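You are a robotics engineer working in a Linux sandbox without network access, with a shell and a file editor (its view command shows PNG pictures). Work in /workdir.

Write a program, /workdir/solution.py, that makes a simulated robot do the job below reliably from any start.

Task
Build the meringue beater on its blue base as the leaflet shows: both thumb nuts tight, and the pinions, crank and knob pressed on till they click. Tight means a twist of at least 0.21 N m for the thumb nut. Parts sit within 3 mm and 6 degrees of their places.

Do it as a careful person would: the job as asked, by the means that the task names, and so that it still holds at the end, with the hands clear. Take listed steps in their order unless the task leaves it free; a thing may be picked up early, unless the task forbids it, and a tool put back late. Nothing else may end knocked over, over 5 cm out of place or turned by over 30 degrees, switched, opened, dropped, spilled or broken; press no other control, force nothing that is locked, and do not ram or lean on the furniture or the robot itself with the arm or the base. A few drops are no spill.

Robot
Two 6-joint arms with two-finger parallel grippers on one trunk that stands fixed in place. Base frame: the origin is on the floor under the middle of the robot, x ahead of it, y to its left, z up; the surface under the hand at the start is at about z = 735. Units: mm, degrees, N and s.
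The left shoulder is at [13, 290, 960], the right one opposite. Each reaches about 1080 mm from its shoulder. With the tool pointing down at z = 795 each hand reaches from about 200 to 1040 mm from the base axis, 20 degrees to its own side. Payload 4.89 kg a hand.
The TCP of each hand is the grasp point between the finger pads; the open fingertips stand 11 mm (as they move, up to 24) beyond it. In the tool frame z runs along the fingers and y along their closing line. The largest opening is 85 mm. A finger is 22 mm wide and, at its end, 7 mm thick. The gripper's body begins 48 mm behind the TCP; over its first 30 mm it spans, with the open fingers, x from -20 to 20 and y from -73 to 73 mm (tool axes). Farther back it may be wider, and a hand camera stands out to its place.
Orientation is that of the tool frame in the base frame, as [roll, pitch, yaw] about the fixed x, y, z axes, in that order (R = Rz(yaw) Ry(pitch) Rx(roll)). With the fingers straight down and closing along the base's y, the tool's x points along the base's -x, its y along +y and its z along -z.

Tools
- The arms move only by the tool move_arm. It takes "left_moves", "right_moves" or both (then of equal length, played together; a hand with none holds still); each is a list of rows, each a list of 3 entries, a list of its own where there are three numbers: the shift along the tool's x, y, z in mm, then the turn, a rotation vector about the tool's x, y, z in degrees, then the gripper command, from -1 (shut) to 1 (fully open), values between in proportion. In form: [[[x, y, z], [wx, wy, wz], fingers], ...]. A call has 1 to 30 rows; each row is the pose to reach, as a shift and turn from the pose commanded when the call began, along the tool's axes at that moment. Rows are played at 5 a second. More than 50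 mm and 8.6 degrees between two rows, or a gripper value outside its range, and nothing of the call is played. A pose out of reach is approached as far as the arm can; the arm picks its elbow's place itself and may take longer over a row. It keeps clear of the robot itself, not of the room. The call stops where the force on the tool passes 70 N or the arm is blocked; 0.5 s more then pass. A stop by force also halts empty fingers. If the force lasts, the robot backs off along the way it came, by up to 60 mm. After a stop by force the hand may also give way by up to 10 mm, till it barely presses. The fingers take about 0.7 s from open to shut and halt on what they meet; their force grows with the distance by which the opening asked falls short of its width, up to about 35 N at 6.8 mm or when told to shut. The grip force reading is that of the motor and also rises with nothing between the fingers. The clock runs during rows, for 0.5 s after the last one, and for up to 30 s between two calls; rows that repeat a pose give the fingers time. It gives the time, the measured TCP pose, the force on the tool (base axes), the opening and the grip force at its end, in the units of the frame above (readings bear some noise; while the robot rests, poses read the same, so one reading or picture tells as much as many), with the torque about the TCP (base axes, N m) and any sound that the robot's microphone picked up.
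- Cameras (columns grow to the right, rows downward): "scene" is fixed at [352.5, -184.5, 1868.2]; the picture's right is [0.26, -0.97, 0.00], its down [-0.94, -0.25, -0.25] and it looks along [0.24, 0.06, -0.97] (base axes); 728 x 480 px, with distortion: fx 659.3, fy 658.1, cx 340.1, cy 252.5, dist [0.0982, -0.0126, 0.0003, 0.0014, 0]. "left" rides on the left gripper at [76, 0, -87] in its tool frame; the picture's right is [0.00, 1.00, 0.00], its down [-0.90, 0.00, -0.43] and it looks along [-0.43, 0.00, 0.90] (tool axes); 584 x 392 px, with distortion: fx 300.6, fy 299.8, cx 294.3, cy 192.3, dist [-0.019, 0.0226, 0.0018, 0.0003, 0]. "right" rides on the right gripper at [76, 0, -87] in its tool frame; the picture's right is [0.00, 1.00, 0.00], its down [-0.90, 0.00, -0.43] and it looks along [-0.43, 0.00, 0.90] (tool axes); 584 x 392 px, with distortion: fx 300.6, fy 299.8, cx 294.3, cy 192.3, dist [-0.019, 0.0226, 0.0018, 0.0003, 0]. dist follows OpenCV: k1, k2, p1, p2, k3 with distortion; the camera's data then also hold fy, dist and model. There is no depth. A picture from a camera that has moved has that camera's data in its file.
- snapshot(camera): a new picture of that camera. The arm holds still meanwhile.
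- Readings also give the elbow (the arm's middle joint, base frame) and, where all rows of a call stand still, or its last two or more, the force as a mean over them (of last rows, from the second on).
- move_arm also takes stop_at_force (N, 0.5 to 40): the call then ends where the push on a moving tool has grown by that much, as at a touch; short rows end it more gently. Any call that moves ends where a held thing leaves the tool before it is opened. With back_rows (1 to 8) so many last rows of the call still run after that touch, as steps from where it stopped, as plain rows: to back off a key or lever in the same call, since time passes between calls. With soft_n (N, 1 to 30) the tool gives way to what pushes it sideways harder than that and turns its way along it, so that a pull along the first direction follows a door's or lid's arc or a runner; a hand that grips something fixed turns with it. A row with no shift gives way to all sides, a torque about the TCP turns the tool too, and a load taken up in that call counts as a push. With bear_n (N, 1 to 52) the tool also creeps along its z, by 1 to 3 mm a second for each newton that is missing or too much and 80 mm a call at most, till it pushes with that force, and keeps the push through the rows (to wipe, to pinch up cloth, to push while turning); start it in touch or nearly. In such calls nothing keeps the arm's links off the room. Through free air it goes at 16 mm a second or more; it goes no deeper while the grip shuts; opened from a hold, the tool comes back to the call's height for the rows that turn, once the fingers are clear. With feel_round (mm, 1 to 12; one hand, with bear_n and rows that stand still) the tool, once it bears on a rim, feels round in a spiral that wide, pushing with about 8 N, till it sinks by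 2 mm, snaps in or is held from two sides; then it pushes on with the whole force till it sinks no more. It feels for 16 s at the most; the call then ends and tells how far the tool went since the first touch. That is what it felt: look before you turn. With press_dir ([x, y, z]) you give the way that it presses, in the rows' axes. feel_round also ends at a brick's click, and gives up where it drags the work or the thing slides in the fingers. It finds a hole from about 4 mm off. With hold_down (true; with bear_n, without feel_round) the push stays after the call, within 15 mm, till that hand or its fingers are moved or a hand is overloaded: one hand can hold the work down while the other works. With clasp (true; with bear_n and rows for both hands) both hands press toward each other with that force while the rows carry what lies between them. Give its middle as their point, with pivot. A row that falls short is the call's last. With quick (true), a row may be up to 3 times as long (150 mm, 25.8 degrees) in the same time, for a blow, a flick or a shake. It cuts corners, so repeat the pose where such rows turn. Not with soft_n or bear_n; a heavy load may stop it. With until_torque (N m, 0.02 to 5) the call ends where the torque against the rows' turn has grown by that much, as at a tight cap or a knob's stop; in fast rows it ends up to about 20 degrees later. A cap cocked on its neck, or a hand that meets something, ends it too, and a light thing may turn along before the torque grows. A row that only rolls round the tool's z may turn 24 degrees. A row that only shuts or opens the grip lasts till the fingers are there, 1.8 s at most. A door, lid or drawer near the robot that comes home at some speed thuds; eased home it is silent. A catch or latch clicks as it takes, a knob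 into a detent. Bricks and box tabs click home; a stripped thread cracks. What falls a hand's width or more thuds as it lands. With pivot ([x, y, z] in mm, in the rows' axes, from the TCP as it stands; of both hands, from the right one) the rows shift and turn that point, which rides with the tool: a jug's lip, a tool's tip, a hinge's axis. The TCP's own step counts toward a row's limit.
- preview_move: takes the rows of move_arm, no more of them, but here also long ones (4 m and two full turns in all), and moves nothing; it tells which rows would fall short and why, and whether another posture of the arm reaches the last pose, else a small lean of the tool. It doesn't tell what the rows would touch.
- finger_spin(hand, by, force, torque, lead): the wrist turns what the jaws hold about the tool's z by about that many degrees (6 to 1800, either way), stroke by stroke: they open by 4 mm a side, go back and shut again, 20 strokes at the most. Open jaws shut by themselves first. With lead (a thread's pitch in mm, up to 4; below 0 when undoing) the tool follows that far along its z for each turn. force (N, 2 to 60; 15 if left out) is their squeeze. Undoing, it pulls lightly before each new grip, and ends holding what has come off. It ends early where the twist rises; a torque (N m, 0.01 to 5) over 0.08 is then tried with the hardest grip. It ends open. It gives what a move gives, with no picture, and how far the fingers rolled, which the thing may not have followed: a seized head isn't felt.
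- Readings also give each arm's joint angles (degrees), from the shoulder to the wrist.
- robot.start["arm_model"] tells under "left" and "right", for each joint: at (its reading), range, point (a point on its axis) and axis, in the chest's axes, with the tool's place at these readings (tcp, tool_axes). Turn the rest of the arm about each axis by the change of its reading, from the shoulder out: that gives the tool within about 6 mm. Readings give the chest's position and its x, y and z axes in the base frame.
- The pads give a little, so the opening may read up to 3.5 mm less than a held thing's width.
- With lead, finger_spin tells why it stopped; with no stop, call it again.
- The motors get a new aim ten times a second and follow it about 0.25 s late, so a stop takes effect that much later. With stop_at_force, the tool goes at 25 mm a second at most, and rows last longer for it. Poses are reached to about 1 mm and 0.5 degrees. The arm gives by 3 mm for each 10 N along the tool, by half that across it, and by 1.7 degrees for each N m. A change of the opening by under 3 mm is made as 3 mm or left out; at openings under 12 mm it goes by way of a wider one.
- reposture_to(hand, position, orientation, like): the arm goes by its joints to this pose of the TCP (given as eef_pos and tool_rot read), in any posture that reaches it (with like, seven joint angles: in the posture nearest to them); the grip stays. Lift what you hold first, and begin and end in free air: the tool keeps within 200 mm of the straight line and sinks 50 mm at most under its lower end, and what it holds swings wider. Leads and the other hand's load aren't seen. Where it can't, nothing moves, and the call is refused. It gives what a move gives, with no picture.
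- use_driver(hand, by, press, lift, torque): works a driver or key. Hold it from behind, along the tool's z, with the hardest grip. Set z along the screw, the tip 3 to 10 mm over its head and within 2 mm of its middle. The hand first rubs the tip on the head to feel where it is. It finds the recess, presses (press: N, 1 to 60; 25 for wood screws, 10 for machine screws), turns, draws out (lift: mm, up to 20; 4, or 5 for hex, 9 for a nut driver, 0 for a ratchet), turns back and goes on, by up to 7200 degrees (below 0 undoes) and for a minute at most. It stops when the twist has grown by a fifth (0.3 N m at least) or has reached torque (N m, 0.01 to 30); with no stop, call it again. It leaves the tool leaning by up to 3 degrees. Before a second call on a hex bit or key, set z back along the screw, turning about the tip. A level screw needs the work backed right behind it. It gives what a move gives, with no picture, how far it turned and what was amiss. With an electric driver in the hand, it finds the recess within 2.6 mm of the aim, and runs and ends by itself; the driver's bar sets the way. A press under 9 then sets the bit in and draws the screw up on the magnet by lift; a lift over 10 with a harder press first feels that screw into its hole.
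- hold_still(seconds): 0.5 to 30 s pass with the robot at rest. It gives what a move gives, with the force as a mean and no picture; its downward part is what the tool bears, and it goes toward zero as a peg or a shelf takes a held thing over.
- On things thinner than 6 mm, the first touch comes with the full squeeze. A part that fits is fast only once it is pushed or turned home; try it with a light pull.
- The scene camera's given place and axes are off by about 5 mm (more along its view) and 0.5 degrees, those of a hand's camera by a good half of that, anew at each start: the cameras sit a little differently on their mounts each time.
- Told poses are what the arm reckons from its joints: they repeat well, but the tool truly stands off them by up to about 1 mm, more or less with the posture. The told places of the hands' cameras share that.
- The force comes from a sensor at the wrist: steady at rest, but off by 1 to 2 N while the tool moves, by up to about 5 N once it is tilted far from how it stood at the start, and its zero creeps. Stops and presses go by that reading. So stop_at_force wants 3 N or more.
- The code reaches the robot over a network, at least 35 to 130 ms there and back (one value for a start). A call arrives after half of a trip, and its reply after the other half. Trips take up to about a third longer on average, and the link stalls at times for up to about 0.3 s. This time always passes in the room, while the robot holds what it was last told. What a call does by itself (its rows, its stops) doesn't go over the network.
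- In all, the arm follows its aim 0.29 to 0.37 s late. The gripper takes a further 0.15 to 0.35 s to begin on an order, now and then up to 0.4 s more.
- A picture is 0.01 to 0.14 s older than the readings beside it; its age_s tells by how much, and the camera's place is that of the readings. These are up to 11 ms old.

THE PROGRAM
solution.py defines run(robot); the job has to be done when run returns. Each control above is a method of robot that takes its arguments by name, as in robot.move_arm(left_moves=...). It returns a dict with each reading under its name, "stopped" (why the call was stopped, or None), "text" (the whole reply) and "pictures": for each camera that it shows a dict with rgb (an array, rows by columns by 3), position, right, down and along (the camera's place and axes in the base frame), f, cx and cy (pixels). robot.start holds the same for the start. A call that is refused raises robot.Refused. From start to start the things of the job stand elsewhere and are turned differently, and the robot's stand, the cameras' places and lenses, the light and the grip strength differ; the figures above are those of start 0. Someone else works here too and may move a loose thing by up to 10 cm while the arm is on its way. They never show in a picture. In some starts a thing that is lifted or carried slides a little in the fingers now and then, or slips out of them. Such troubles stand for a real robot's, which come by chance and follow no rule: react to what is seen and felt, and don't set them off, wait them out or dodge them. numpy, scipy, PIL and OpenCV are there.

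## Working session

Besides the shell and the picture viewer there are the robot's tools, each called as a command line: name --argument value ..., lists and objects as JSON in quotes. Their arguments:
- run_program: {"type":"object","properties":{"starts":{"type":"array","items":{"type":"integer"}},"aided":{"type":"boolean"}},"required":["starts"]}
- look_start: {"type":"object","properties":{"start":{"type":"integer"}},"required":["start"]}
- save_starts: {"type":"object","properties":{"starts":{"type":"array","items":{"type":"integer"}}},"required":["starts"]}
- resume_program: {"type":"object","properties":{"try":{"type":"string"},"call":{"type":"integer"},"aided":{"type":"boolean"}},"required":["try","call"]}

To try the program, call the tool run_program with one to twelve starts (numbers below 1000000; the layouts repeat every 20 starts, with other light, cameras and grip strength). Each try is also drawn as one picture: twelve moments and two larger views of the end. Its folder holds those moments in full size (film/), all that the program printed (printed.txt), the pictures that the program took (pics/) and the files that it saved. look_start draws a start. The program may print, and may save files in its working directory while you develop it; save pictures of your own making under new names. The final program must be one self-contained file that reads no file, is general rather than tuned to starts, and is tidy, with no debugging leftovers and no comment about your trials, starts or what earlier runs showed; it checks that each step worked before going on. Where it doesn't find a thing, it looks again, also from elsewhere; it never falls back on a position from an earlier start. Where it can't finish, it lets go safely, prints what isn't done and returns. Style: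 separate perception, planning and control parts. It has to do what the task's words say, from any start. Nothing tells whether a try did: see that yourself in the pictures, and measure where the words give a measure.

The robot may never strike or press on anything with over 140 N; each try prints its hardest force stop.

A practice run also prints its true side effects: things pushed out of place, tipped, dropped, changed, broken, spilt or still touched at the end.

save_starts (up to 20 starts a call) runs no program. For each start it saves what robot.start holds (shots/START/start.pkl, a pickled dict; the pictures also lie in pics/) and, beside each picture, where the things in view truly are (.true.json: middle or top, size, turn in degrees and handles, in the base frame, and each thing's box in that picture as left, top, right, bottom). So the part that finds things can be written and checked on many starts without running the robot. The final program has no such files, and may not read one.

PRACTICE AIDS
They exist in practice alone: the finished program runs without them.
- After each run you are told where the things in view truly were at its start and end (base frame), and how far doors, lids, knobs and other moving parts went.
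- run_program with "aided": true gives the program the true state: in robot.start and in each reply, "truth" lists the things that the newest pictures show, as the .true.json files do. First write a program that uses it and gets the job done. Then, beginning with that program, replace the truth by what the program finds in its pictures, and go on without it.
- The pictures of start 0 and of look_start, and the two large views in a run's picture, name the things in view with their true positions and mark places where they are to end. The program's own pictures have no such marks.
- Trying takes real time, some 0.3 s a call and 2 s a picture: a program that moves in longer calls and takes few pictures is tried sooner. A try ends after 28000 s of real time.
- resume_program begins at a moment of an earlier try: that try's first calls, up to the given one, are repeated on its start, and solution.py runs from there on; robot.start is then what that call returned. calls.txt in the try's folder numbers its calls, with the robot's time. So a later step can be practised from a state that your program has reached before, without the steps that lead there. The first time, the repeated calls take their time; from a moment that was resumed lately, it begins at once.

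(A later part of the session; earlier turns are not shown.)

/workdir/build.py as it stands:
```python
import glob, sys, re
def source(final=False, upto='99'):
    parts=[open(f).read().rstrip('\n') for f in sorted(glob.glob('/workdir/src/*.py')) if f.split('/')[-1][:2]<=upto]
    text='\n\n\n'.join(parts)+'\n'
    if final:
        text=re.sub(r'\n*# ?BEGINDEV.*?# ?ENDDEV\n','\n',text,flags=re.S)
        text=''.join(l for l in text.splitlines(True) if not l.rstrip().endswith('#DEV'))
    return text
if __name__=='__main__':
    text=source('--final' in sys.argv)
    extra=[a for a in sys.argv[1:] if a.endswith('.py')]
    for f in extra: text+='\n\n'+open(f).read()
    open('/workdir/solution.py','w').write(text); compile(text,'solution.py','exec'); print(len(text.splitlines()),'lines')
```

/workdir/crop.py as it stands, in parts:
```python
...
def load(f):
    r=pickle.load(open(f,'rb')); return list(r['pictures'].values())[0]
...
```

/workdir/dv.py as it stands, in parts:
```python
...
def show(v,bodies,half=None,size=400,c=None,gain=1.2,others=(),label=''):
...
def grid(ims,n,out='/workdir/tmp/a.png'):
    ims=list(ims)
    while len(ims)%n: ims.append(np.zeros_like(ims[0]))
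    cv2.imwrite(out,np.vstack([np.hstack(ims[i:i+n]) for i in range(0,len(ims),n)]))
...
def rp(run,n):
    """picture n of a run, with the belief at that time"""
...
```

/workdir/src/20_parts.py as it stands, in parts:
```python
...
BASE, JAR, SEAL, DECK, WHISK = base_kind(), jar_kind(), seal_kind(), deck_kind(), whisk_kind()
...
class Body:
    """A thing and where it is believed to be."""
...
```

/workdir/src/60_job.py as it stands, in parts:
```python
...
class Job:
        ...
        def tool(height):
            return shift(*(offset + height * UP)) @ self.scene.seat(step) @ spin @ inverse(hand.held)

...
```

run_program --starts '[320,321,322,323,324,325,326,327,328,329,330,331]' --aided true

```text
start 320: the program ran to its end; ended at 1644 s after 568 calls; force stops 0; side effects: none; picture: runs/043_start320/film.png
truly, at the start (base frame, mm): beater base middle [681.0, -56.0, 829.0], turned -89.0 degrees; beater jar middle [477.0, 150.0, 791.0], turned 88.0 degrees; jar seal middle [720.0, 151.0, 741.0], turned -96.0 degrees; gear deck middle [731.0, -306.0, 752.0], turned -93.0 degrees; beater whisk middle [577.0, 204.0, 752.0], turned -123.0 degrees; beater whisk middle [784.0, 182.0, 805.0], turned -165.0 degrees; red drive gear middle [525.0, -447.0, 763.0], turned 151.0 degrees; gear bridge middle [615.0, -304.0, 754.0], turned -90.0 degrees; brass pinion middle [578.0, 68.0, 743.0], turned 165.0 degrees; brass pinion middle [565.0, -131.0, 743.0], turned 48.0 degrees; thumb nut middle [572.0, 160.0, 743.0], turned -10.0 degrees; thumb nut middle [521.0, -8.0, 743.0], turned 145.0 degrees; beater crank middle [410.0, -201.0, 744.0], turned 50.0 degrees; wooden crank knob middle [816.0, 394.0, 746.0], turned -92.0 degrees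; whisk rack middle [685.0, 305.0, 800.0], turned -90.0 degrees; bridge rest middle [609.0, -304.0, 743.0], turned -90.0 degrees
truly, at the end (base frame, mm): beater base middle [681.0, -56.0, 829.0], turned -89.0 degrees; beater jar middle [681.0, -56.0, 806.0], turned 28.0 degrees; jar seal middle [681.0, -56.0, 860.0], turned 32.0 degrees; gear deck middle [681.0, -56.0, 884.0], turned -89.0 degrees; beater whisk middle [670.0, -76.0, 829.0], turned 15.0 degrees; beater whisk middle [669.0, -35.0, 829.0], turned 169.0 degrees; red drive gear middle [701.0, -55.0, 897.0], turned 165.0 degrees; gear bridge middle [693.0, -55.0, 904.0], turned -89.0 degrees; brass pinion middle [669.0, -35.0, 891.0], turned 140.0 degrees; brass pinion middle [670.0, -76.0, 891.0], turned 99.0 degrees; thumb nut middle [679.0, 26.0, 915.0], turned -104.0 degrees; thumb nut middle [682.0, -138.0, 915.0], turned 177.0 degrees; beater crank middle [701.0, -79.0, 924.0], turned -90.0 degrees; wooden crank knob middle [701.0, -104.0, 937.0], turned 152.0 degrees
Trouble: the jar has moved.
Trouble: the whisk cannot be taken that way.
Trouble: the whisk cannot be taken that way.
The beater is built.
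sim 1644s cpu 181s pics 142

start 321: the program ran to its end; ended at 1398 s after 493 calls; force stops 0; side effects: none; picture: runs/043_start321/film.png
truly, at the start (base frame, mm): beater base middle [760.0, -109.0, 829.0], turned -90.0 degrees; beater jar middle [588.0, 114.0, 791.0], turned 51.0 degrees; jar seal middle [673.0, 345.0, 741.0], turned 0.0 degrees; gear deck middle [845.0, -336.0, 752.0], turned -87.0 degrees; beater whisk middle [901.0, 261.0, 805.0], turned 164.0 degrees; beater whisk middle [721.0, 367.0, 753.0], turned -66.0 degrees; red drive gear middle [556.0, -163.0, 763.0], turned -175.0 degrees; gear bridge middle [731.0, -340.0, 754.0], turned -90.0 degrees; brass pinion middle [655.0, -335.0, 743.0], turned 164.0 degrees; brass pinion middle [548.0, -66.0, 743.0], turned -99.0 degrees; thumb nut middle [872.0, -55.0, 743.0], turned 76.0 degrees; thumb nut middle [561.0, -284.0, 743.0], turned 29.0 degrees; beater crank middle [487.0, -275.0, 744.0], turned -76.0 degrees; wooden crank knob middle [840.0, 58.0, 746.0], turned 135.0 degrees; bridge rest middle [725.0, -340.0, 743.0], turned -90.0 degrees; gear block middle [637.0, -275.0, 744.0], turned -90.0 degrees
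truly, at the end (base frame, mm): beater base middle [760.0, -109.0, 829.0], turned -90.0 degrees; beater jar middle [760.0, -110.0, 806.0], turned 20.0 degrees; jar seal middle [760.0, -110.0, 860.0], turned -9.0 degrees; gear deck middle [760.0, -109.0, 884.0], turned -90.0 degrees; beater whisk middle [748.0, -88.0, 829.0], turned 164.0 degrees; beater whisk middle [749.0, -130.0, 829.0], turned 145.0 degrees; red drive gear middle [780.0, -109.0, 897.0], turned 166.0 degrees; gear bridge middle [772.0, -108.0, 904.0], turned -90.0 degrees; brass pinion middle [749.0, -130.0, 891.0], turned -85.0 degrees; brass pinion middle [748.0, -88.0, 891.0], turned -151.0 degrees; thumb nut middle [761.0, -191.0, 915.0], turned -29.0 degrees; thumb nut middle [760.0, -27.0, 915.0], turned -8.0 degrees; beater crank middle [780.0, -133.0, 924.0], turned -90.0 degrees; wooden crank knob middle [781.0, -158.0, 937.0], turned 178.0 degrees
The beater is built.
sim 1398s cpu 161s pics 122

start 322: the program ran to its end; ended at 1336 s after 474 calls; force stops 0; side effects: none; picture: runs/043_start322/film.png
truly, at the start (base frame, mm): beater base middle [823.0, -26.0, 829.0], turned -89.0 degrees; beater jar middle [716.0, 166.0, 791.0], turned -84.0 degrees; jar seal middle [887.0, 164.0, 741.0], turned -93.0 degrees; gear deck middle [890.0, -285.0, 752.0], turned -90.0 degrees; beater whisk middle [923.0, 236.0, 805.0], turned -117.0 degrees; beater whisk middle [733.0, 262.0, 805.0], turned -87.0 degrees; red drive gear middle [607.0, -424.0, 763.0], turned 162.0 degrees; gear bridge middle [774.0, -271.0, 754.0], turned -78.0 degrees; brass pinion middle [555.0, 75.0, 743.0], turned -98.0 degrees; brass pinion middle [710.0, 67.0, 743.0], turned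 72.0 degrees; thumb nut middle [616.0, 8.0, 743.0], turned 83.0 degrees; thumb nut middle [694.0, -81.0, 743.0], turned 106.0 degrees; beater crank middle [594.0, -49.0, 744.0], turned -158.0 degrees; wooden crank knob middle [497.0, 185.0, 746.0], turned -154.0 degrees; whisk rack middle [835.0, 305.0, 800.0], turned -90.0 degrees; bridge rest middle [769.0, -272.0, 743.0], turned -78.0 degrees
truly, at the end (base frame, mm): beater base middle [822.0, -26.0, 829.0], turned -89.0 degrees; beater jar middle [822.0, -26.0, 806.0], turned -109.0 degrees; jar seal middle [822.0, -26.0, 860.0], turned -161.0 degrees; gear deck middle [823.0, -26.0, 884.0], turned -89.0 degrees; beater whisk middle [811.0, -46.0, 829.0], turned -169.0 degrees; beater whisk middle [810.0, -5.0, 829.0], turned -104.0 degrees; red drive gear middle [842.0, -26.0, 897.0], turned -180.0 degrees; gear bridge middle [833.0, -25.0, 904.0], turned -89.0 degrees; brass pinion middle [810.0, -5.0, 891.0], turned -135.0 degrees; brass pinion middle [811.0, -46.0, 891.0], turned 118.0 degrees; thumb nut middle [821.0, 56.0, 915.0], turned 145.0 degrees; thumb nut middle [824.0, -108.0, 915.0], turned -177.0 degrees; beater crank middle [842.0, -49.0, 924.0], turned -90.0 degrees; wooden crank knob middle [842.0, -75.0, 937.0], turned 146.0 degrees
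The beater is built.
sim 1336s cpu 118s pics 113

start 323: the program ran to its end; ended at 1396 s after 471 calls; force stops 0; side effects: none; picture: runs/043_start323/film.png
truly, at the start (base frame, mm): beater base middle [679.0, -57.0, 829.0], turned -90.0 degrees; beater jar middle [547.0, 397.0, 791.0], turned 25.0 degrees; jar seal middle [693.0, 143.0, 741.0], turned -105.0 degrees; gear deck middle [739.0, -307.0, 752.0], turned -95.0 degrees; beater whisk middle [771.0, 184.0, 805.0], turned -127.0 degrees; beater whisk middle [785.0, 18.0, 805.0], turned 3.0 degrees; red drive gear middle [451.0, -176.0, 763.0], turned 151.0 degrees; gear bridge middle [631.0, -290.0, 754.0], turned -90.0 degrees; brass pinion middle [451.0, -100.0, 743.0], turned 104.0 degrees; brass pinion middle [498.0, 190.0, 743.0], turned -110.0 degrees; thumb nut middle [555.0, -359.0, 743.0], turned 159.0 degrees; thumb nut middle [543.0, -20.0, 743.0], turned 30.0 degrees; beater crank middle [453.0, -278.0, 744.0], turned 41.0 degrees; wooden crank knob middle [328.0, 49.0, 746.0], turned 116.0 degrees; whisk rack middle [685.0, 305.0, 800.0], turned -90.0 degrees; bridge rest middle [625.0, -290.0, 743.0], turned -90.0 degrees
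truly, at the end (base frame, mm): beater base middle [679.0, -57.0, 829.0], turned -90.0 degrees; beater jar middle [678.0, -57.0, 806.0], turned -35.0 degrees; jar seal middle [678.0, -57.0, 860.0], turned -133.0 degrees; gear deck middle [679.0, -57.0, 884.0], turned -90.0 degrees; beater whisk middle [668.0, -36.0, 829.0], turned -140.0 degrees; beater whisk middle [667.0, -78.0, 829.0], turned 31.0 degrees; red drive gear middle [699.0, -58.0, 897.0], turned 59.0 degrees; gear bridge middle [690.0, -57.0, 904.0], turned -90.0 degrees; brass pinion middle [667.0, -78.0, 891.0], turned 45.0 degrees; brass pinion middle [668.0, -36.0, 891.0], turned -125.0 degrees; thumb nut middle [679.0, 25.0, 915.0], turned 125.0 degrees; thumb nut middle [678.0, -139.0, 915.0], turned 67.0 degrees; beater crank middle [698.0, -81.0, 924.0], turned -91.0 degrees; wooden crank knob middle [697.0, -107.0, 937.0], turned -168.0 degrees
The beater is built.
sim 1396s cpu 147s pics 116

start 324: the program ran to its end; ended at 1485 s after 528 calls; force stops 0; side effects: none; picture: runs/043_start324/film.png
truly, at the start (base frame, mm): beater base middle [700.0, -33.0, 829.0], turned -91.0 degrees; beater jar middle [513.0, 371.0, 791.0], turned 79.0 degrees; jar seal middle [679.0, 190.0, 741.0], turned -88.0 degrees; gear deck middle [736.0, -310.0, 752.0], turned -85.0 degrees; beater whisk middle [490.0, 217.0, 805.0], turned 7.0 degrees; beater whisk middle [696.0, 372.0, 805.0], turned -41.0 degrees; red drive gear middle [447.0, -35.0, 763.0], turned 51.0 degrees; gear bridge middle [615.0, -299.0, 754.0], turned -84.0 degrees; brass pinion middle [461.0, -156.0, 743.0], turned 165.0 degrees; brass pinion middle [531.0, 143.0, 743.0], turned -9.0 degrees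; thumb nut middle [420.0, -211.0, 743.0], turned -52.0 degrees; thumb nut middle [462.0, -336.0, 743.0], turned 21.0 degrees; beater crank middle [570.0, -52.0, 744.0], turned 33.0 degrees; wooden crank knob middle [568.0, 22.0, 746.0], turned -5.0 degrees; whisk rack middle [755.0, 340.0, 800.0], turned -83.0 degrees; bridge rest middle [609.0, -299.0, 743.0], turned -84.0 degrees
truly, at the end (base frame, mm): beater base middle [700.0, -33.0, 829.0], turned -91.0 degrees; beater jar middle [701.0, -33.0, 806.0], turned 30.0 degrees; gear deck middle [700.0, -34.0, 884.0], turned -91.0 degrees; beater whisk middle [689.0, -13.0, 829.0], turned 23.0 degrees; beater whisk middle [688.0, -54.0, 829.0], turned -160.0 degrees; red drive gear middle [720.0, -34.0, 897.0], turned 14.0 degrees; gear bridge middle [712.0, -33.0, 904.0], turned -91.0 degrees; brass pinion middle [688.0, -54.0, 891.0], turned 121.0 degrees; brass pinion middle [689.0, -13.0, 891.0], turned -27.0 degrees; thumb nut middle [699.0, -115.0, 915.0], turned -15.0 degrees; thumb nut middle [701.0, 49.0, 915.0], turned -17.0 degrees; beater crank middle [719.0, -57.0, 924.0], turned -91.0 degrees; wooden crank knob middle [719.0, -82.0, 938.0], turned 73.0 degrees
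Trouble: the seal slipped out of the fingers.
Trouble: the deck slipped out of the fingers.
The beater is built.
sim 1485s cpu 154s pics 132

start 325: the program ran to its end; ended at 1501 s after 529 calls; force stops 0; side effects: none; picture: runs/043_start325/film.png
truly, at the start (base frame, mm): beater base middle [806.0, -86.0, 829.0], turned -83.0 degrees; beater jar middle [647.0, 317.0, 791.0], turned 111.0 degrees; jar seal middle [835.0, 111.0, 741.0], turned -99.0 degrees; gear deck middle [888.0, -359.0, 752.0], turned -84.0 degrees; beater whisk middle [710.0, 170.0, 805.0], turned -161.0 degrees; beater whisk middle [878.0, 35.0, 759.0], turned 52.0 degrees; red drive gear middle [516.0, -167.0, 763.0], turned 131.0 degrees; gear bridge middle [781.0, -340.0, 754.0], turned -90.0 degrees; brass pinion middle [694.0, -72.0, 743.0], turned -25.0 degrees; brass pinion middle [607.0, -138.0, 743.0], turned 130.0 degrees; thumb nut middle [648.0, -388.0, 743.0], turned 168.0 degrees; thumb nut middle [580.0, -39.0, 743.0], turned 38.0 degrees; beater crank middle [575.0, -287.0, 744.0], turned 88.0 degrees; wooden crank knob middle [670.0, 92.0, 746.0], turned 74.0 degrees; gear block middle [687.0, -275.0, 744.0], turned -90.0 degrees; bridge rest middle [775.0, -340.0, 743.0], turned -90.0 degrees
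truly, at the end (base frame, mm): beater base middle [806.0, -86.0, 829.0], turned -83.0 degrees; beater jar middle [806.0, -86.0, 806.0], turned 71.0 degrees; jar seal middle [806.0, -86.0, 860.0], turned 76.0 degrees; gear deck middle [805.0, -86.0, 884.0], turned -82.0 degrees; beater whisk middle [790.0, -66.0, 829.0], turned 152.0 degrees; beater whisk middle [796.0, -108.0, 829.0], turned -82.0 degrees; red drive gear middle [825.0, -84.0, 897.0], turned 128.0 degrees; gear bridge middle [817.0, -84.0, 904.0], turned -83.0 degrees; brass pinion middle [796.0, -108.0, 891.0], turned 27.0 degrees; brass pinion middle [790.0, -66.0, 891.0], turned 70.0 degrees; thumb nut middle [795.0, -4.0, 915.0], turned -134.0 degrees; thumb nut middle [816.0, -167.0, 915.0], turned 67.0 degrees; beater crank middle [829.0, -108.0, 924.0], turned -82.0 degrees; wooden crank knob middle [832.0, -133.0, 936.0], turned -172.0 degrees
Trouble: the fingers met something on their way in.
The beater is built.
sim 1501s cpu 163s pics 143

start 326: the program ran to its end; ended at 1651 s after 591 calls; force stops 0; side effects: none; picture: runs/043_start326/film.png
truly, at the start (base frame, mm): beater base middle [768.0, -48.0, 829.0], turned -144.0 degrees; beater jar middle [700.0, 138.0, 791.0], turned -90.0 degrees; jar seal middle [840.0, 151.0, 741.0], turned -96.0 degrees; gear deck middle [840.0, -285.0, 752.0], turned -90.0 degrees; beater whisk middle [697.0, 286.0, 805.0], turned -106.0 degrees; beater whisk middle [708.0, 385.0, 805.0], turned 117.0 degrees; red drive gear middle [519.0, -230.0, 763.0], turned 137.0 degrees; gear bridge middle [731.0, -290.0, 754.0], turned -90.0 degrees; brass pinion middle [583.0, -94.0, 743.0], turned -179.0 degrees;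 brass pinion middle [637.0, 294.0, 743.0], turned 56.0 degrees; thumb nut middle [512.0, -93.0, 743.0], turned -149.0 degrees; thumb nut middle [529.0, 17.0, 743.0], turned 1.0 degrees; beater crank middle [571.0, -355.0, 744.0], turned 76.0 degrees; wooden crank knob middle [551.0, 180.0, 746.0], turned -138.0 degrees; gear block middle [637.0, -225.0, 744.0], turned -90.0 degrees; bridge rest middle [725.0, -290.0, 743.0], turned -90.0 degrees
truly, at the end (base frame, mm): beater base middle [768.0, -48.0, 829.0], turned -144.0 degrees; beater jar middle [769.0, -48.0, 806.0], turned -102.0 degrees; gear deck middle [768.0, -48.0, 884.0], turned -144.0 degrees; beater whisk middle [745.0, -51.0, 829.0], turned -72.0 degrees; beater whisk middle [779.0, -27.0, 829.0], turned 76.0 degrees; red drive gear middle [780.0, -64.0, 897.0], turned 79.0 degrees; gear bridge middle [775.0, -57.0, 904.0], turned -144.0 degrees; brass pinion middle [745.0, -51.0, 891.0], turned -139.0 degrees; brass pinion middle [779.0, -27.0, 891.0], turned 151.0 degrees; thumb nut middle [835.0, 0.0, 915.0], turned -159.0 degrees; thumb nut middle [702.0, -95.0, 915.0], turned -22.0 degrees; beater crank middle [761.0, -77.0, 924.0], turned -146.0 degrees; wooden crank knob middle [740.0, -90.0, 938.0], turned 142.0 degrees
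Trouble: the whisk slipped out of the fingers.
Trouble: the right whisk does not go in.
Trouble: the crank slipped out of the fingers.
The beater is built.
sim 1651s cpu 196s pics 143

start 327: the program ran to its end; ended at 1536 s after 530 calls; force stops 0; side effects: none; picture: runs/043_start327/film.png
truly, at the start (base frame, mm): beater base middle [762.0, -101.0, 829.0], turned 170.0 degrees; beater jar middle [454.0, 202.0, 791.0], turned 58.0 degrees; jar seal middle [763.0, 97.0, 741.0], turned -6.0 degrees; gear deck middle [836.0, -300.0, 752.0], turned -86.0 degrees; beater whisk middle [805.0, 375.0, 805.0], turned -165.0 degrees; beater whisk middle [598.0, 8.0, 805.0], turned 146.0 degrees; red drive gear middle [598.0, -400.0, 763.0], turned -153.0 degrees; gear bridge middle [707.0, -349.0, 754.0], turned -88.0 degrees; brass pinion middle [686.0, 195.0, 743.0], turned 157.0 degrees; brass pinion middle [534.0, -252.0, 743.0], turned -104.0 degrees; thumb nut middle [551.0, -173.0, 743.0], turned -76.0 degrees; thumb nut middle [555.0, -121.0, 743.0], turned -63.0 degrees; beater crank middle [603.0, -189.0, 744.0], turned -87.0 degrees; wooden crank knob middle [617.0, 277.0, 746.0], turned 68.0 degrees; gear block middle [637.0, -275.0, 744.0], turned -90.0 degrees; bridge rest middle [701.0, -349.0, 743.0], turned -88.0 degrees
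truly, at the end (base frame, mm): beater base middle [762.0, -102.0, 829.0], turned 170.0 degrees; beater jar middle [763.0, -101.0, 806.0], turned 16.0 degrees; gear deck middle [762.0, -101.0, 884.0], turned 170.0 degrees; beater whisk middle [744.0, -86.0, 829.0], turned 85.0 degrees; beater whisk middle [785.0, -92.0, 829.0], turned -175.0 degrees; red drive gear middle [759.0, -121.0, 897.0], turned -64.0 degrees; gear bridge middle [760.0, -113.0, 904.0], turned 170.0 degrees; brass pinion middle [785.0, -92.0, 891.0], turned 160.0 degrees; brass pinion middle [744.0, -86.0, 891.0], turned 115.0 degrees; thumb nut middle [682.0, -87.0, 915.0], turned -120.0 degrees; thumb nut middle [843.0, -116.0, 915.0], turned -158.0 degrees; beater crank middle [735.0, -117.0, 924.0], turned 170.0 degrees; wooden crank knob middle [710.0, -113.0, 937.0], turned 156.0 degrees
Trouble: the pinion slipped out of the fingers.
The beater is built.
sim 1536s cpu 220s pics 132

start 328: the program ran to its end; ended at 1483 s after 526 calls; force stops 0; side effects: none; picture: runs/043_start328/film.png
truly, at the start (base frame, mm): beater base middle [820.0, -95.0, 829.0], turned -92.0 degrees; beater jar middle [546.0, 107.0, 791.0], turned 22.0 degrees; jar seal middle [873.0, 111.0, 741.0], turned -91.0 degrees; gear deck middle [890.0, -335.0, 752.0], turned -90.0 degrees; beater whisk middle [877.0, 112.0, 805.0], turned 58.0 degrees; beater whisk middle [769.0, 57.0, 805.0], turned 30.0 degrees; red drive gear middle [613.0, -119.0, 763.0], turned -94.0 degrees; gear bridge middle [778.0, -359.0, 754.0], turned -87.0 degrees; brass pinion middle [740.0, 127.0, 743.0], turned -106.0 degrees; brass pinion middle [929.0, -198.0, 743.0], turned -66.0 degrees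; thumb nut middle [622.0, 8.0, 743.0], turned -78.0 degrees; thumb nut middle [695.0, -352.0, 743.0], turned -87.0 degrees; beater crank middle [550.0, -404.0, 744.0], turned 9.0 degrees; wooden crank knob middle [928.0, -46.0, 746.0], turned 8.0 degrees; gear block middle [687.0, -275.0, 744.0], turned -90.0 degrees; whisk rack middle [835.0, 255.0, 800.0], turned -90.0 degrees
truly, at the end (base frame, mm): beater base middle [821.0, -95.0, 829.0], turned -92.0 degrees; beater jar middle [821.0, -94.0, 806.0], turned 21.0 degrees; jar seal middle [821.0, -94.0, 860.0], turned 59.0 degrees; gear deck middle [821.0, -95.0, 884.0], turned -92.0 degrees; beater whisk middle [809.0, -115.0, 829.0], turned -28.0 degrees; beater whisk middle [811.0, -74.0, 829.0], turned 29.0 degrees; red drive gear middle [841.0, -96.0, 897.0], turned -107.0 degrees; gear bridge middle [832.0, -96.0, 904.0], turned -92.0 degrees; brass pinion middle [811.0, -74.0, 891.0], turned -138.0 degrees; brass pinion middle [809.0, -115.0, 891.0], turned -45.0 degrees; thumb nut middle [823.0, -13.0, 915.0], turned -81.0 degrees; thumb nut middle [818.0, -177.0, 915.0], turned -21.0 degrees; beater crank middle [840.0, -120.0, 924.0], turned -91.0 degrees; wooden crank knob middle [839.0, -146.0, 936.0], turned 178.0 degrees
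Trouble: the bridge slipped out of the fingers.
The beater is built.
sim 1483s cpu 167s pics 129

start 329: the program ran to its end; ended at 1345 s after 470 calls; force stops 0; side effects: none; picture: runs/043_start329/film.png
truly, at the start (base frame, mm): beater base middle [811.0, -37.0, 829.0], turned -80.0 degrees; beater jar middle [523.0, 71.0, 791.0], turned 25.0 degrees; jar seal middle [754.0, 163.0, 741.0], turned -91.0 degrees; gear deck middle [836.0, -302.0, 752.0], turned 85.0 degrees; beater whisk middle [681.0, 56.0, 805.0], turned 113.0 degrees; beater whisk middle [607.0, 338.0, 805.0], turned 139.0 degrees; red drive gear middle [641.0, -146.0, 763.0], turned 88.0 degrees; gear bridge middle [715.0, -299.0, 754.0], turned -89.0 degrees; brass pinion middle [649.0, 38.0, 743.0], turned 136.0 degrees; brass pinion middle [593.0, -41.0, 743.0], turned 153.0 degrees; thumb nut middle [552.0, -199.0, 743.0], turned -2.0 degrees; thumb nut middle [493.0, -146.0, 743.0], turned 168.0 degrees; beater crank middle [619.0, -360.0, 744.0], turned -32.0 degrees; wooden crank knob middle [450.0, 207.0, 746.0], turned 44.0 degrees; bridge rest middle [710.0, -299.0, 743.0], turned -89.0 degrees; gear block middle [637.0, -225.0, 744.0], turned -90.0 degrees
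truly, at the end (base frame, mm): beater base middle [811.0, -37.0, 829.0], turned -80.0 degrees; beater jar middle [811.0, -38.0, 806.0], turned 20.0 degrees; jar seal middle [811.0, -38.0, 860.0], turned -95.0 degrees; gear deck middle [811.0, -38.0, 884.0], turned -80.0 degrees; beater whisk middle [796.0, -19.0, 829.0], turned 69.0 degrees; beater whisk middle [804.0, -61.0, 829.0], turned 79.0 degrees; red drive gear middle [831.0, -35.0, 897.0], turned 9.0 degrees; gear bridge middle [822.0, -36.0, 904.0], turned -80.0 degrees; brass pinion middle [804.0, -61.0, 891.0], turned -168.0 degrees; brass pinion middle [796.0, -19.0, 891.0], turned 102.0 degrees; thumb nut middle [826.0, -118.0, 915.0], turned -76.0 degrees; thumb nut middle [797.0, 43.0, 915.0], turned -144.0 degrees; beater crank middle [835.0, -58.0, 924.0], turned -80.0 degrees; wooden crank knob middle [839.0, -83.0, 937.0], turned -96.0 degrees
The beater is built.
sim 1345s cpu 128s pics 115

start 330: the program ran to its end; ended at 1398 s after 481 calls; force stops 0; side effects: none; picture: runs/043_start330/film.png
truly, at the start (base frame, mm): beater base middle [654.0, -58.0, 829.0], turned -91.0 degrees; beater jar middle [575.0, 158.0, 791.0], turned -88.0 degrees; jar seal middle [745.0, 157.0, 741.0], turned -97.0 degrees; gear deck middle [738.0, -290.0, 752.0], turned -86.0 degrees; beater whisk middle [763.0, 336.0, 805.0], turned -19.0 degrees; beater whisk middle [817.0, 218.0, 805.0], turned 123.0 degrees; red drive gear middle [429.0, -380.0, 763.0], turned -58.0 degrees; gear bridge middle [623.0, -293.0, 754.0], turned -90.0 degrees; brass pinion middle [771.0, 18.0, 743.0], turned -7.0 degrees; brass pinion middle [551.0, -9.0, 743.0], turned -47.0 degrees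; thumb nut middle [416.0, 202.0, 743.0], turned -32.0 degrees; thumb nut middle [421.0, -203.0, 743.0], turned 62.0 degrees; beater crank middle [502.0, -339.0, 744.0], turned -85.0 degrees; wooden crank knob middle [532.0, -145.0, 746.0], turned -107.0 degrees; whisk rack middle [685.0, 305.0, 800.0], turned -90.0 degrees; bridge rest middle [618.0, -293.0, 743.0], turned -90.0 degrees
truly, at the end (base frame, mm): beater base middle [654.0, -59.0, 829.0], turned -91.0 degrees; beater jar middle [654.0, -58.0, 806.0], turned -115.0 degrees; jar seal middle [654.0, -59.0, 861.0], turned -170.0 degrees; gear deck middle [654.0, -58.0, 884.0], turned -91.0 degrees; beater whisk middle [642.0, -79.0, 829.0], turned -119.0 degrees; beater whisk middle [643.0, -37.0, 829.0], turned 139.0 degrees; red drive gear middle [674.0, -59.0, 897.0], turned -61.0 degrees; gear bridge middle [666.0, -58.0, 904.0], turned -91.0 degrees; brass pinion middle [643.0, -37.0, 891.0], turned -72.0 degrees; brass pinion middle [642.0, -79.0, 891.0], turned -61.0 degrees; thumb nut middle [655.0, 23.0, 915.0], turned -98.0 degrees; thumb nut middle [652.0, -141.0, 915.0], turned 110.0 degrees; beater crank middle [674.0, -83.0, 924.0], turned -91.0 degrees; wooden crank knob middle [674.0, -108.0, 937.0], turned 130.0 degrees
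The beater is built.
sim 1398s cpu 148s pics 120

start 331: the program ran to its end; ended at 1530 s after 525 calls; force stops 0; side effects: none; picture: runs/043_start331/film.png
truly, at the start (base frame, mm): beater base middle [878.0, -99.0, 829.0], turned -87.0 degrees; beater jar middle [635.0, -132.0, 791.0], turned -174.0 degrees; jar seal middle [942.0, 101.0, 741.0], turned -171.0 degrees; gear deck middle [942.0, -329.0, 752.0], turned -97.0 degrees; beater whisk middle [787.0, 216.0, 753.0], turned 112.0 degrees; beater whisk middle [798.0, 286.0, 805.0], turned -138.0 degrees; red drive gear middle [637.0, -1.0, 763.0], turned -57.0 degrees; gear bridge middle [831.0, -340.0, 754.0], turned -90.0 degrees; brass pinion middle [639.0, 148.0, 743.0], turned 159.0 degrees; brass pinion middle [993.0, -144.0, 743.0], turned -116.0 degrees; thumb nut middle [763.0, 92.0, 743.0], turned -98.0 degrees; thumb nut middle [690.0, 87.0, 743.0], turned 24.0 degrees; beater crank middle [724.0, -364.0, 744.0], turned -45.0 degrees; wooden crank knob middle [843.0, 61.0, 746.0], turned -91.0 degrees; gear block middle [737.0, -275.0, 744.0], turned -90.0 degrees; bridge rest middle [825.0, -340.0, 743.0], turned -90.0 degrees
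truly, at the end (base frame, mm): beater base middle [847.0, -106.0, 829.0], turned -88.0 degrees; beater jar middle [847.0, -106.0, 806.0], turned -157.0 degrees; gear deck middle [847.0, -106.0, 884.0], turned -88.0 degrees; beater whisk middle [836.0, -127.0, 829.0], turned 6.0 degrees; beater whisk middle [835.0, -85.0, 829.0], turned 174.0 degrees; red drive gear middle [867.0, -106.0, 897.0], turned -71.0 degrees; gear bridge middle [858.0, -105.0, 904.0], turned -89.0 degrees; brass pinion middle [835.0, -85.0, 891.0], turned -143.0 degrees; brass pinion middle [836.0, -127.0, 891.0], turned -122.0 degrees; thumb nut middle [849.0, -188.0, 915.0], turned 171.0 degrees; thumb nut middle [844.0, -24.0, 915.0], turned 26.0 degrees; beater crank middle [868.0, -129.0, 924.0], turned -87.0 degrees; wooden crank knob middle [870.0, -155.0, 937.0], turned 143.0 degrees
The beater is built.
sim 1530s cpu 179s pics 139
```

```bash
cd /workdir && cp tmp/final_c.py solution.py; cat > jd.py <<'E'
import pickle,glob,sys,numpy as np
for d in sorted(glob.glob(f'runs/{sys.argv[1]}*')):
    L={}
    for f in sorted(glob.glob(d+'/p*.pkl')):
        r=pickle.load(open(f,'rb')); now={}
        for t in r['truth'] or []: now.setdefault(t['name'],[]).append(t)
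        for k,v in now.items():
            if len(v)>=len(L.get(k,(0,[]))[1]): L[k]=(f[-7:-4],v)
    b=L['beater base'][1][0]; n,(s,)=L['jar seal']
    print(d[5:],'seal',n,np.subtract(s['centre'],b['centre']),'tilts',{k.split()[-1]:[t['tilt'] for t in v] for k,(n,v) in L.items() if max(t['tilt'] for t in v)>1 and 'leaflet' not in k})
E
python3 jd.py 043; for s in 320 325 326 328; do echo == $s; grep -E -B7 -A2 "TROUBLE (the whisk cannot|the fingers|the right|the bridge)" runs/043_start$s/log.txt | cut -c1-170; done | head -c 9000; grep -h ANGLE runs/043*/log.txt | cut -c1-80
```

```text
043_start320 seal 141 [ 0.  0. 31.] tilts {}
043_start321 seal 121 [ 0. -1. 31.] tilts {'gear': [2], 'crank': [2], 'knob': [2]}
043_start322 seal 112 [ 0.  0. 31.] tilts {'gear': [2], 'crank': [2], 'knob': [2]}
043_start323 seal 115 [-1.  0. 31.] tilts {'gear': [2], 'crank': [2], 'knob': [2]}
043_start324 seal 131 [ 1.  0. 31.] tilts {}
043_start325 seal 142 [ 0.  0. 31.] tilts {'gear': [2], 'crank': [2], 'knob': [2]}
043_start326 seal 142 [ 1.  1. 31.] tilts {}
043_start327 seal 131 [ 1.  1. 31.] tilts {}
043_start328 seal 128 [ 0.  1. 31.] tilts {'gear': [3], 'crank': [3], 'knob': [3]}
043_start329 seal 114 [ 0. -1. 31.] tilts {'crank': [2], 'knob': [2]}
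043_start330 seal 119 [ 0.  0. 32.] tilts {'gear': [2], 'crank': [2], 'knob': [2]}
043_start331 seal 138 [ 0.  0. 31.] tilts {'gear': [2], 'crank': [2], 'knob': [2]}
== 320
 326.7    p39 seat True [ 0.2 -0.1 -0.2] base [681.6 -55.6  -0.2] h-89.3 t0.0 
 336.4    touch short 4.4 r [669.4 -55.7 892.5] w14.4 F[0.  0.6 1. ] load [681.6 -55.6 132.3] h-89.2 t0.2
 336.4   let go r [669.4 -55.7 892.5] w14.4 F[0.  0.6 1. ] load [681.6 -55.6 132.3] h-89.2 t0.2
 341.7   p40 seated deck True [ 0.2 -0.   0.5] tilt 0.3 yaw 0.1 sup 0.74 col 0.68 | true z 884 tilt 0
 341.7 CARRY whisk L lean 30 cost 11 from [380. -40.] to seat
 368.0    p42 seat True [-0.6 -0.2 -0.2] base [680.4 -56.   -0.4] h-89.2 t0.1 host [  0.1   0.4 132.2] h0.1 t0.2
 378.8    p44 detect whisk 1.16/0.62@380,-41t88 1.16/0.63@380,-41t88 0.46/0.14@378,-48t92
 378.8 TROUBLE the whisk cannot be taken that way
 378.8 recover
 378.8 CARRY whisk L lean 42 cost 12 from [380.5 -40.6] to seat
--
 485.9    shut 4.4
 485.9   took whisk lean 87 l [560.1 210.1 766.8] w4.4 F[0.  0.2 0.3] load [641.6 177.8  15.3] h152.5 t87.2
 497.4    touch short 4.1 l [379.9 -22.1 766.8] w4.4 F[ 0.1 -1.   0.8] load [ 379.8 -109.6   15. ] h84.2 t87.0
 497.4   let go l [379.9 -22.1 766.8] w4.4 F[ 0.1 -1.   0.8] load [ 379.8 -109.6   15. ] h84.2 t87.0
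 502.7 CARRY whisk L lean 30 cost 11 from [380. -40.] to seat
 514.9    p58 seat True [-0.3  0.6 -0.2] base [680.3 -56.5  -0. ] h-89.1 t0.0 host [  0.1   0.5 131.9] h0.0 t0.2
 525.5    p60 detect whisk 1.15/0.61@379,-40t87 1.11/0.59@379,-40t87 0.46/0.13@382,-46t92
 525.5 TROUBLE the whisk cannot be taken that way
 525.5 recover
 525.5 CARRY whisk R lean 30 cost 12 from [379.1 -39.8] to seat
== 325
 174.6    touch short 4.5 l [758.7 -92.8 861.1] w3.9 F[ 1.1  0.2 -2.6] load [806.4 -86.3  15.6] h-37.8 t0.4
 174.6   let go l [758.7 -92.8 861.1] w3.9 F[ 1.1  0.2 -2.6] load [806.4 -86.3  15.6] h-37.8 t0.4
 179.8   p25 seated jar True [0.1 0.2 1.5] tilt 0.2 yaw 44.7 sup 0.43 col 1.00 | true z 806 tilt 0
 179.8 CARRY seal L lean 0 cost 10 from [834.  110.6] to seat
 190.7    p27 detect seal 1.66/0.75@835,111t0
 196.0    p28 refit [ 0.1 -0.1 -0.1] [-0.  0. -1.] [834.5 110.7  -0. ] h-1.2 t0.0
 198.4    touch short 17.3 l [846.3  63.5 799. ] w21.4 F[1.1 0.4 1.6]
 198.4 TROUBLE the fingers met something on their way in
 198.4 recover
 198.4 CARRY seal L lean 0 cost 10 from [834.6 110.6] to seat
== 326
 467.1    bear 10 {'feel_round': 3} l [ 730.1  -40.6 1022.6] w7.5 F[-0.2  0.4  5.4] load [742.1 -49.1 137.1] h-52.6 t0.4 chest axes: [[1.0, 0.0, 0.0002], [0.0, 1.0, 0.0],
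 468.7    FELL SHORT 4.8 l [ 730.2  -41.3 1028.7] w7.5 F[ 1.2  0.2 -3.3] load [741.2 -51.1 143.2] h-53.6 t0.2
 470.0    p53 seat True [-0.   0.1  0.1] base [768.7 -48.4   0.5] h-144.4 t0.0 host [  0.1  -0.6 132. ] h0.2 t0.3
 472.8    touch short 116.4 l [ 733.4  -40.8 1023. ] w7.5 F[ 0.5 -0.7 -0.6] load [743.7 -50.1 137.4] h-54.6 t0.2
 474.7    bear 10 {} l [ 732.9  -40.5 1022.8] w7.5 F[-0.9  0.9 10.2] load [744.6 -50.6 137.4] h-54.6 t0.4 
 491.6    bear 10 {'feel_round': 3} l [ 731.1  -41.3 1021.5] w7.5 F[1.5 0.5 4.6] load [743.2 -50.6 136. ] h-54.6 t0.5 chest axes: [[1.0, 0.0, 0.0002], [0.0, 1.0, 0.0], [-
 493.2    FELL SHORT 4.2 l [ 730.7  -41.9 1029.3] w7.5 F[ 1.1 -0.3 -2.2] load [741.4 -50.3 143.7] h-53.6 t0.3
 493.2 TROUBLE the right whisk does not go in
 493.2 recover
 504.1    p54 in hand [-2.   0.4 -2.1] [-0.  0.  0.] sup 0.63
== 328
 716.9   p75 seated drive gear True [ 1.2 -0.2 -0.9] tilt 0.5 yaw 104.3 sup 0.32 col 0.42 | true z 897 tilt 0
 716.9 CARRY bridge R lean 0 cost 11 from [ 779.1 -359.3] to seat
 727.1    p77 detect bridge 1.88/0.93@779,-359t0 1.28/0.54@781,-354t0 1.06/0.47@778,-358t0
 731.5    p78 refit [-0.1  0.6  0.1] [-0.   0.   0.1] [ 767.1 -359.5   16.1] h-87.4 t0.0
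 738.6    shut 47.5
 738.6   took bridge lean 0 r [ 778.7 -358.8  770.5] w47.5 F[-0.7  0.4  0.3] load [ 767.  -358.9   16.1] h-87.3 t0.1
 743.6    STOP stopped in row 8 (right hand): the held thing left the tool; the commanded pose is now the measured one 
 743.6 TROUBLE the bridge slipped out of the fingers
 743.6 recover
 743.6   let go r [ 630.2 -179.3  862.8] w34.8 F[-0.5  0.6 -0.4] load [ 618.5 -178.5  108.5] h-92.1 t0.3
1483.0 ANGLE 0.6 [(' base', -89.0, 0), ('crank', -89.0, 1)]
1605.0 ANGLE 2.2 [(' base', -89.0, 0), ('crank', -87.0, 1)]
1635.9 ANGLE -0.1 [(' base', -89.0, 0), ('crank', -90.0, 1)]
1235.8 ANGLE -0.3 [(' base', -90.0, 0), ('crank', -91.0, 1)]
1389.6 ANGLE 0.2 [(' base', -90.0, 0), ('crank', -90.0, 2)]
1179.9 ANGLE 0.6 [(' base', -89.0, 0), ('crank', -89.0, 0)]
1301.7 ANGLE 2.2 [(' base', -89.0, 0), ('crank', -88.0, 2)]
1329.2 ANGLE -1.9 [(' base', -89.0, 0), ('crank', -90.0, 2)]
1274.3 ANGLE 0.1 [(' base', -90.0, 0), ('crank', -90.0, 1)]
1362.2 ANGLE 2.1 [(' base', -90.0, 0), ('crank', -89.0, 2)]
1389.6 ANGLE -1.2 [(' base', -90.0, 0), ('crank', -91.0, 2)]
1358.8 ANGLE 0.3 [(' base', -91.0, 0), ('crank', -91.0, 0)]
1476.0 ANGLE 1.0 [(' base', -91.0, 0), ('crank', -91.0, 0)]
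1386.0 ANGLE -0.1 [(' base', -83.0, 0), ('crank', -83.0, 2)]
1494.5 ANGLE 0.8 [(' base', -83.0, 0), ('crank', -82.0, 2)]
1494.2 ANGLE -0.4 [(' base', -144.0, 0), ('crank', -145.0, 0)]
1610.4 ANGLE 2.1 [(' base', -144.0, 0), ('crank', -145.0, 1)]
1642.9 ANGLE -1.3 [(' base', -144.0, 0), ('crank', -146.0, 1)]
1387.5 ANGLE 8.7 [(' base', 170.0, 0), ('crank', 179.0, 0)]
1416.4 ANGLE 0.6 [(' base', 170.0, 0), ('crank', 171.0, 1)]
1530.1 ANGLE 1.4 [(' base', 170.0, 0), ('crank', 170.0, 1)]
1385.3 ANGLE 0.0 [(' base', -92.0, 0), ('crank', -92.0, 2)]
1476.8 ANGLE 0.8 [(' base', -92.0, 0), ('crank', -91.0, 3)]
1205.5 ANGLE -0.2 [(' base', -80.0, 0), ('crank', -79.0, 1)]
1302.2 ANGLE 2.0 [(' base', -80.0, 0), ('crank', -78.0, 2)]
1338.5 ANGLE 0.1 [(' base', -80.0, 0), ('crank', -80.0, 2)]
1204.6 ANGLE 0.2 [(' base', -91.0, 0), ('crank', -91.0, 0)]
1390.4 ANGLE -0.5 [(' base', -91.0, 0), ('crank', -91.0, 2)]
1382.3 ANGLE -1.3 [(' base', -88.0, 0), ('crank', -89.0, 1)]
1495.3 ANGLE -3.3 [(' base', -88.0, 0), ('crank', -90.0, 2)]
1523.7 ANGLE 1.2 [(' base', -88.0, 0), ('crank', -87.0, 2)]
```

```bash
cd /workdir && sed -n '/TROUBLE the whisk slipped/,/seated right whisk/p' runs/043_start326/log.txt | cut -c1-150 | head -c 6000; sed -n '/TROUBLE the bridge slipped/,/seated bridge/p' runs/043_start328/log.txt | cut -c1-150 | grep -E "located|CARRY|seated"; cat > c6.py <<'E'
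from dv import *
ims=[]
for n in (50,51,52,53):
    v=rp('043_start326',n); b=Body(WHISK,v.tool@v.held); ims.append(show(v,[b],None,392)); print(n,b.middle,[(t['centre'],t['tilt']) for t in v.truth if t['name']=='beater whisk'])
v=rp('043_start325',28); ims.append(show(v,[],None,392)); v=rp('043_start325',30); ims.append(show(v,[],None,392))
grid(ims,2)
E
python3 c6.py
```

```text
 274.9 TROUBLE the whisk slipped out of the fingers
 274.9 recover
 274.9   let go l [668.1 156.  944.7] w0.0 F[1.  0.5 0. ] load [668.6 156.9  60.5] h-38.1 t0.4
 285.1    p34 detect whisk 1.13/0.60@654,133t87 1.08/0.61@654,133t87 0.73/0.18@740,285t52
 297.4    p36 detect whisk 1.08/0.51@654,133t87 0.47/0.07@744,295t85 0.47/0.14@718,275t25
 311.2    p38 detect whisk 1.18/0.63@654,133t87 0.59/0.09@740,329t92 0.49/0.22@708,11t10
 311.2   located whisk [678.1 198.8  14.5] h-113.3 t86.7 | true z 753 tilt 87
 311.2 CARRY whisk L lean 0 cost 4 from [707.9 384.5] to seat
 330.2    p40 detect whisk 1.59/0.77@708,385t0 0.51/0.15@673,219t0 0.25/0.04@751,242t92
 330.2   located whisk [707.9 384.9   0.6] h1.2 t0.0 | true z 805 tilt 0
 338.8    p41 refit [ 0.  -0.1  0.6] [-0. -0. -0.] [707.9 384.9   0.6] h1.2 t0.0
 345.5    shut 8.2
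 345.5   took whisk lean 0 l [707.8 384.9 885. ] w8.2 F[0.5 0.5 0.1] load [708.  384.8   1.2] h1.2 t0.1
 352.8    p42 seat True [ 0.6 -1.2  0.7] base [768.1 -48.5   0.4] h-144.5 t0.1 host [  0.3  -0.8 132.1] h0.1 t0.1
 356.4    p43 seat True [ 0.3  0.3 -0.2] base [768.2 -48.3   0.2] h-144.6 t0.0 host [  0.2  -0.8 132.1] h0.1 t0.1
 365.4    touch short 4.7 l [777.9 -25.4 909.2] w8.2 F[0.1 0.  0.5] load [778.1 -26.5  25.4] h-39.7 t0.4
 365.4   let go l [777.9 -25.4 909.2] w8.2 F[0.1 0.  0.5] load [778.1 -26.5  25.4] h-39.7 t0.4
 370.4   p44 seated left whisk True [ 0.9 -2.4  0.5] tilt 0.7 yaw 104.8 sup 0.81 col 0.75 | true z 829 tilt 0
 370.4 CARRY whisk L lean 30 cost 12 from [654.4 133. ] to seat
 384.6    p46 seat True [-0.5  0.4  0.1] base [768.  -48.1   0.4] h-144.6 t0.0 host [  0.2  -0.8 132.1] h0.1 t0.3
 392.5    p48 detect whisk 1.19/0.63@655,133t87 0.78/0.27@771,293t93 0.49/0.19@680,227t13
 392.5   located whisk [678.1 199.1  15.1] h-114.9 t86.9 | true z 753 tilt 87
 401.2    p49 refit [-0.1 -0.2 -0.6] [ 0.2 -0.  -0.2] [678.1 199.1  15.1] h-114.9 t86.9
 408.1    shut 8.2
 408.1   took whisk lean 30 l [625.4  59.2 767.9] w8.2 F[-2.8  1.9 -1.3] load [678.3 198.8  14.8] h-117.0 t87.1
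 417.7    p50 seat True [ 1.1 -0.1  0.1] base [768.8 -48.2   0.5] h-144.6 t0.0 host [  0.2  -0.8 132.1] h0.2 t0.2
 421.2    p51 in hand [-4.  -0.3  2.7] [ 0. -0. -0.] sup 0.46
 421.2    p51 seat True [-0.1 -0.1  0. ] base [768.7 -48.2   0.5] h-144.5 t0.0 host [  0.2  -0.7 132. ] h0.2 t0.2
 424.2    touch short 119.3 l [ 732.9  -40.5 1025.9] w8.2 F[ 0.9  0.7 -0.8] load [744.1 -49.2 140.3] h-54.3 t0.3
 426.0    bear 10 {} l [ 732.4  -40.3 1025.6] w8.2 F[-1.3  1.1  9.6] load [744.8 -50.  140.2] h-54.3 t0.6 
 442.9    bear 10 {'feel_round': 3} l [ 732.9  -41.9 1024.6] w7.5 F[0.7 0.4 7.4] load [744.  -51.5 139.1] h-54.3 t0.1 chest axes: [[1.0, 0.0, 0.0002],
 444.3    FELL SHORT 5.1 l [ 732.9  -41.8 1028.5] w7.5 F[ 1.  -0.9 -2.1] load [743.  -50.5 142.9] h-54.3 t0.4
 445.6    p52 seat True [ 0.1 -0.2 -0.2] base [768.7 -48.6   0.4] h-144.5 t0.0 host [  0.1  -0.7 132. ] h0.2 t0.3
 448.4    touch short 117.8 l [ 732.4  -40.3 1024.2] w7.5 F[ 0.8 -0.5 -1.1] load [743.5 -49.9 138.7] h-54.3 t0.1
 450.2    bear 10 {} l [ 731.7  -40.3 1024. ] w7.5 F[-0.3  0.9  9.8] load [744.  -50.5 138.6] h-54.3 t0.6 
 467.1    bear 10 {'feel_round': 3} l [ 730.1  -40.6 1022.6] w7.5 F[-0.2  0.4  5.4] load [742.1 -49.1 137.1] h-52.6 t0.4 chest axes: [[1.0, 0.0, 0.000
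 468.7    FELL SHORT 4.8 l [ 730.2  -41.3 1028.7] w7.5 F[ 1.2  0.2 -3.3] load [741.2 -51.1 143.2] h-53.6 t0.2
 470.0    p53 seat True [-0.   0.1  0.1] base [768.7 -48.4   0.5] h-144.4 t0.0 host [  0.1  -0.6 132. ] h0.2 t0.3
 472.8    touch short 116.4 l [ 733.4  -40.8 1023. ] w7.5 F[ 0.5 -0.7 -0.6] load [743.7 -50.1 137.4] h-54.6 t0.2
 474.7    bear 10 {} l [ 732.9  -40.5 1022.8] w7.5 F[-0.9  0.9 10.2] load [744.6 -50.6 137.4] h-54.6 t0.4 
 491.6    bear 10 {'feel_round': 3} l [ 731.1  -41.3 1021.5] w7.5 F[1.5 0.5 4.6] load [743.2 -50.6 136. ] h-54.6 t0.5 chest axes: [[1.0, 0.0, 0.0002],
 493.2    FELL SHORT 4.2 l [ 730.7  -41.9 1029.3] w7.5 F[ 1.1 -0.3 -2.2] load [741.4 -50.3 143.7] h-53.6 t0.3
 493.2 TROUBLE the right whisk does not go in
 493.2 recover
 504.1    p54 in hand [-2.   0.4 -2.1] [-0.  0.  0.] sup 0.63
 509.4    touch short 0.3 l [456.4 176.9 768.6] w7.5 F[ 1.8 -1.3 -1.6] load [459.9  30.2  11. ] h5.3 t86.9
 509.4   let go l [456.4 176.9 768.6] w7.5 F[ 1.8 -1.3 -1.6] load [459.9  30.2  11. ] h5.3 t86.9
 524.8    p56 detect whisk 1.06/0.56@467,100t87 1.05/0.56@467,101t87
 524.8   located whisk [466.3  30.6  15.9] h-85.5 t87.5 | true z 753 tilt 87
 524.8 CARRY whisk L lean 30 cost 11 from [466.6 100.5] to seat
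 544.3    p58 seat True [-0.6 -0.   0.1] base [768.1 -48.4   0.6] h-144.6 t0.0 host [  0.1  -0.6 132.1] h0.1 t0.3
 552.4    p60 detect whisk 1.03/0.55@467,100t87 1.02/0.55@467,100t87
 552.4   located whisk [466.4  30.5  14.8] h178.9 t87.4 | true z 753 tilt 87
 565.9    p61 refit [ 0.   0.1 -0.6] [-0.2  0.1 -0.3] [466.4  30.5  14.8] h178.9 t87.4
 572.9    shut 8.2
 572.9   took whisk lean 30 l [467.3 179.8 765.5] w8.2 F[ 2.2 -1.6 -2. ] load [466.1  30.6  14.4] h178.7 t87.6
 584.3    p62 seat True [ 0.1 -0.2 -0.2] base [768.2 -48.5   0.4] h-144.6 t0.0 host [  0.1  -0.6 132.1] h0.1 t0.2
 587.8    p63 seat True [-0.   0.3 -0.3] base [768.2 -48.4   0.1] h-144.5 t0.0 host [  0.1  -0.6 132. ] h0.1 t0.4
 597.1    touch short 4.5 l [736.2 -44.2 909.8] w8.2 F[ 0.9 -1.4 -2.4] load [744.8 -50.7  25.1] h35.6 t0.3
 597.1   let go l [736.2 -44.2 909.8] w8.2 F[ 0.9 -1.4 -2.4] load [744.8 -50.7  25.1] h35.6 t0.3
 602.1   p64 seated right whisk True [ 0.8 -1.4  0.5] tilt 0.5 yaw -179.9 sup 0.78 col 0.53 | true z 829 tilt 0
 754.3   located bridge [ 614.9 -182.1    0.2] h-97.7 t0.1 | true z 738 tilt 0
 754.3 CARRY bridge R lean 0 cost 11 from [ 626.5 -183.7] to seat
 765.9   located bridge [ 614.7 -181.7    0.3] h-97.7 t0.1 | true z 738 tilt 0
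 806.2   p86 seated bridge True [-0.8  0.1  0.5] tilt 0.7 yaw -0.1 sup 0.88 col 0.62 | true z 904 tilt 0
50 [ 743.97  -49.3  1009.84] [([754.0, -60.0, 1009.0], 10), ([778.0, -26.0, 829.0], 0)]
51 [743.14 -50.74 953.34] [([753.0, -61.0, 952.0], 11), ([778.0, -26.0, 829.0], 0)]
52 [744.76 -50.48 952.98] [([751.0, -56.0, 954.0], 10), ([778.0, -26.0, 829.0], 0)]
53 [744.22 -49.36 952.18] [([751.0, -54.0, 954.0], 10), ([778.0, -26.0, 829.0], 0)]
```

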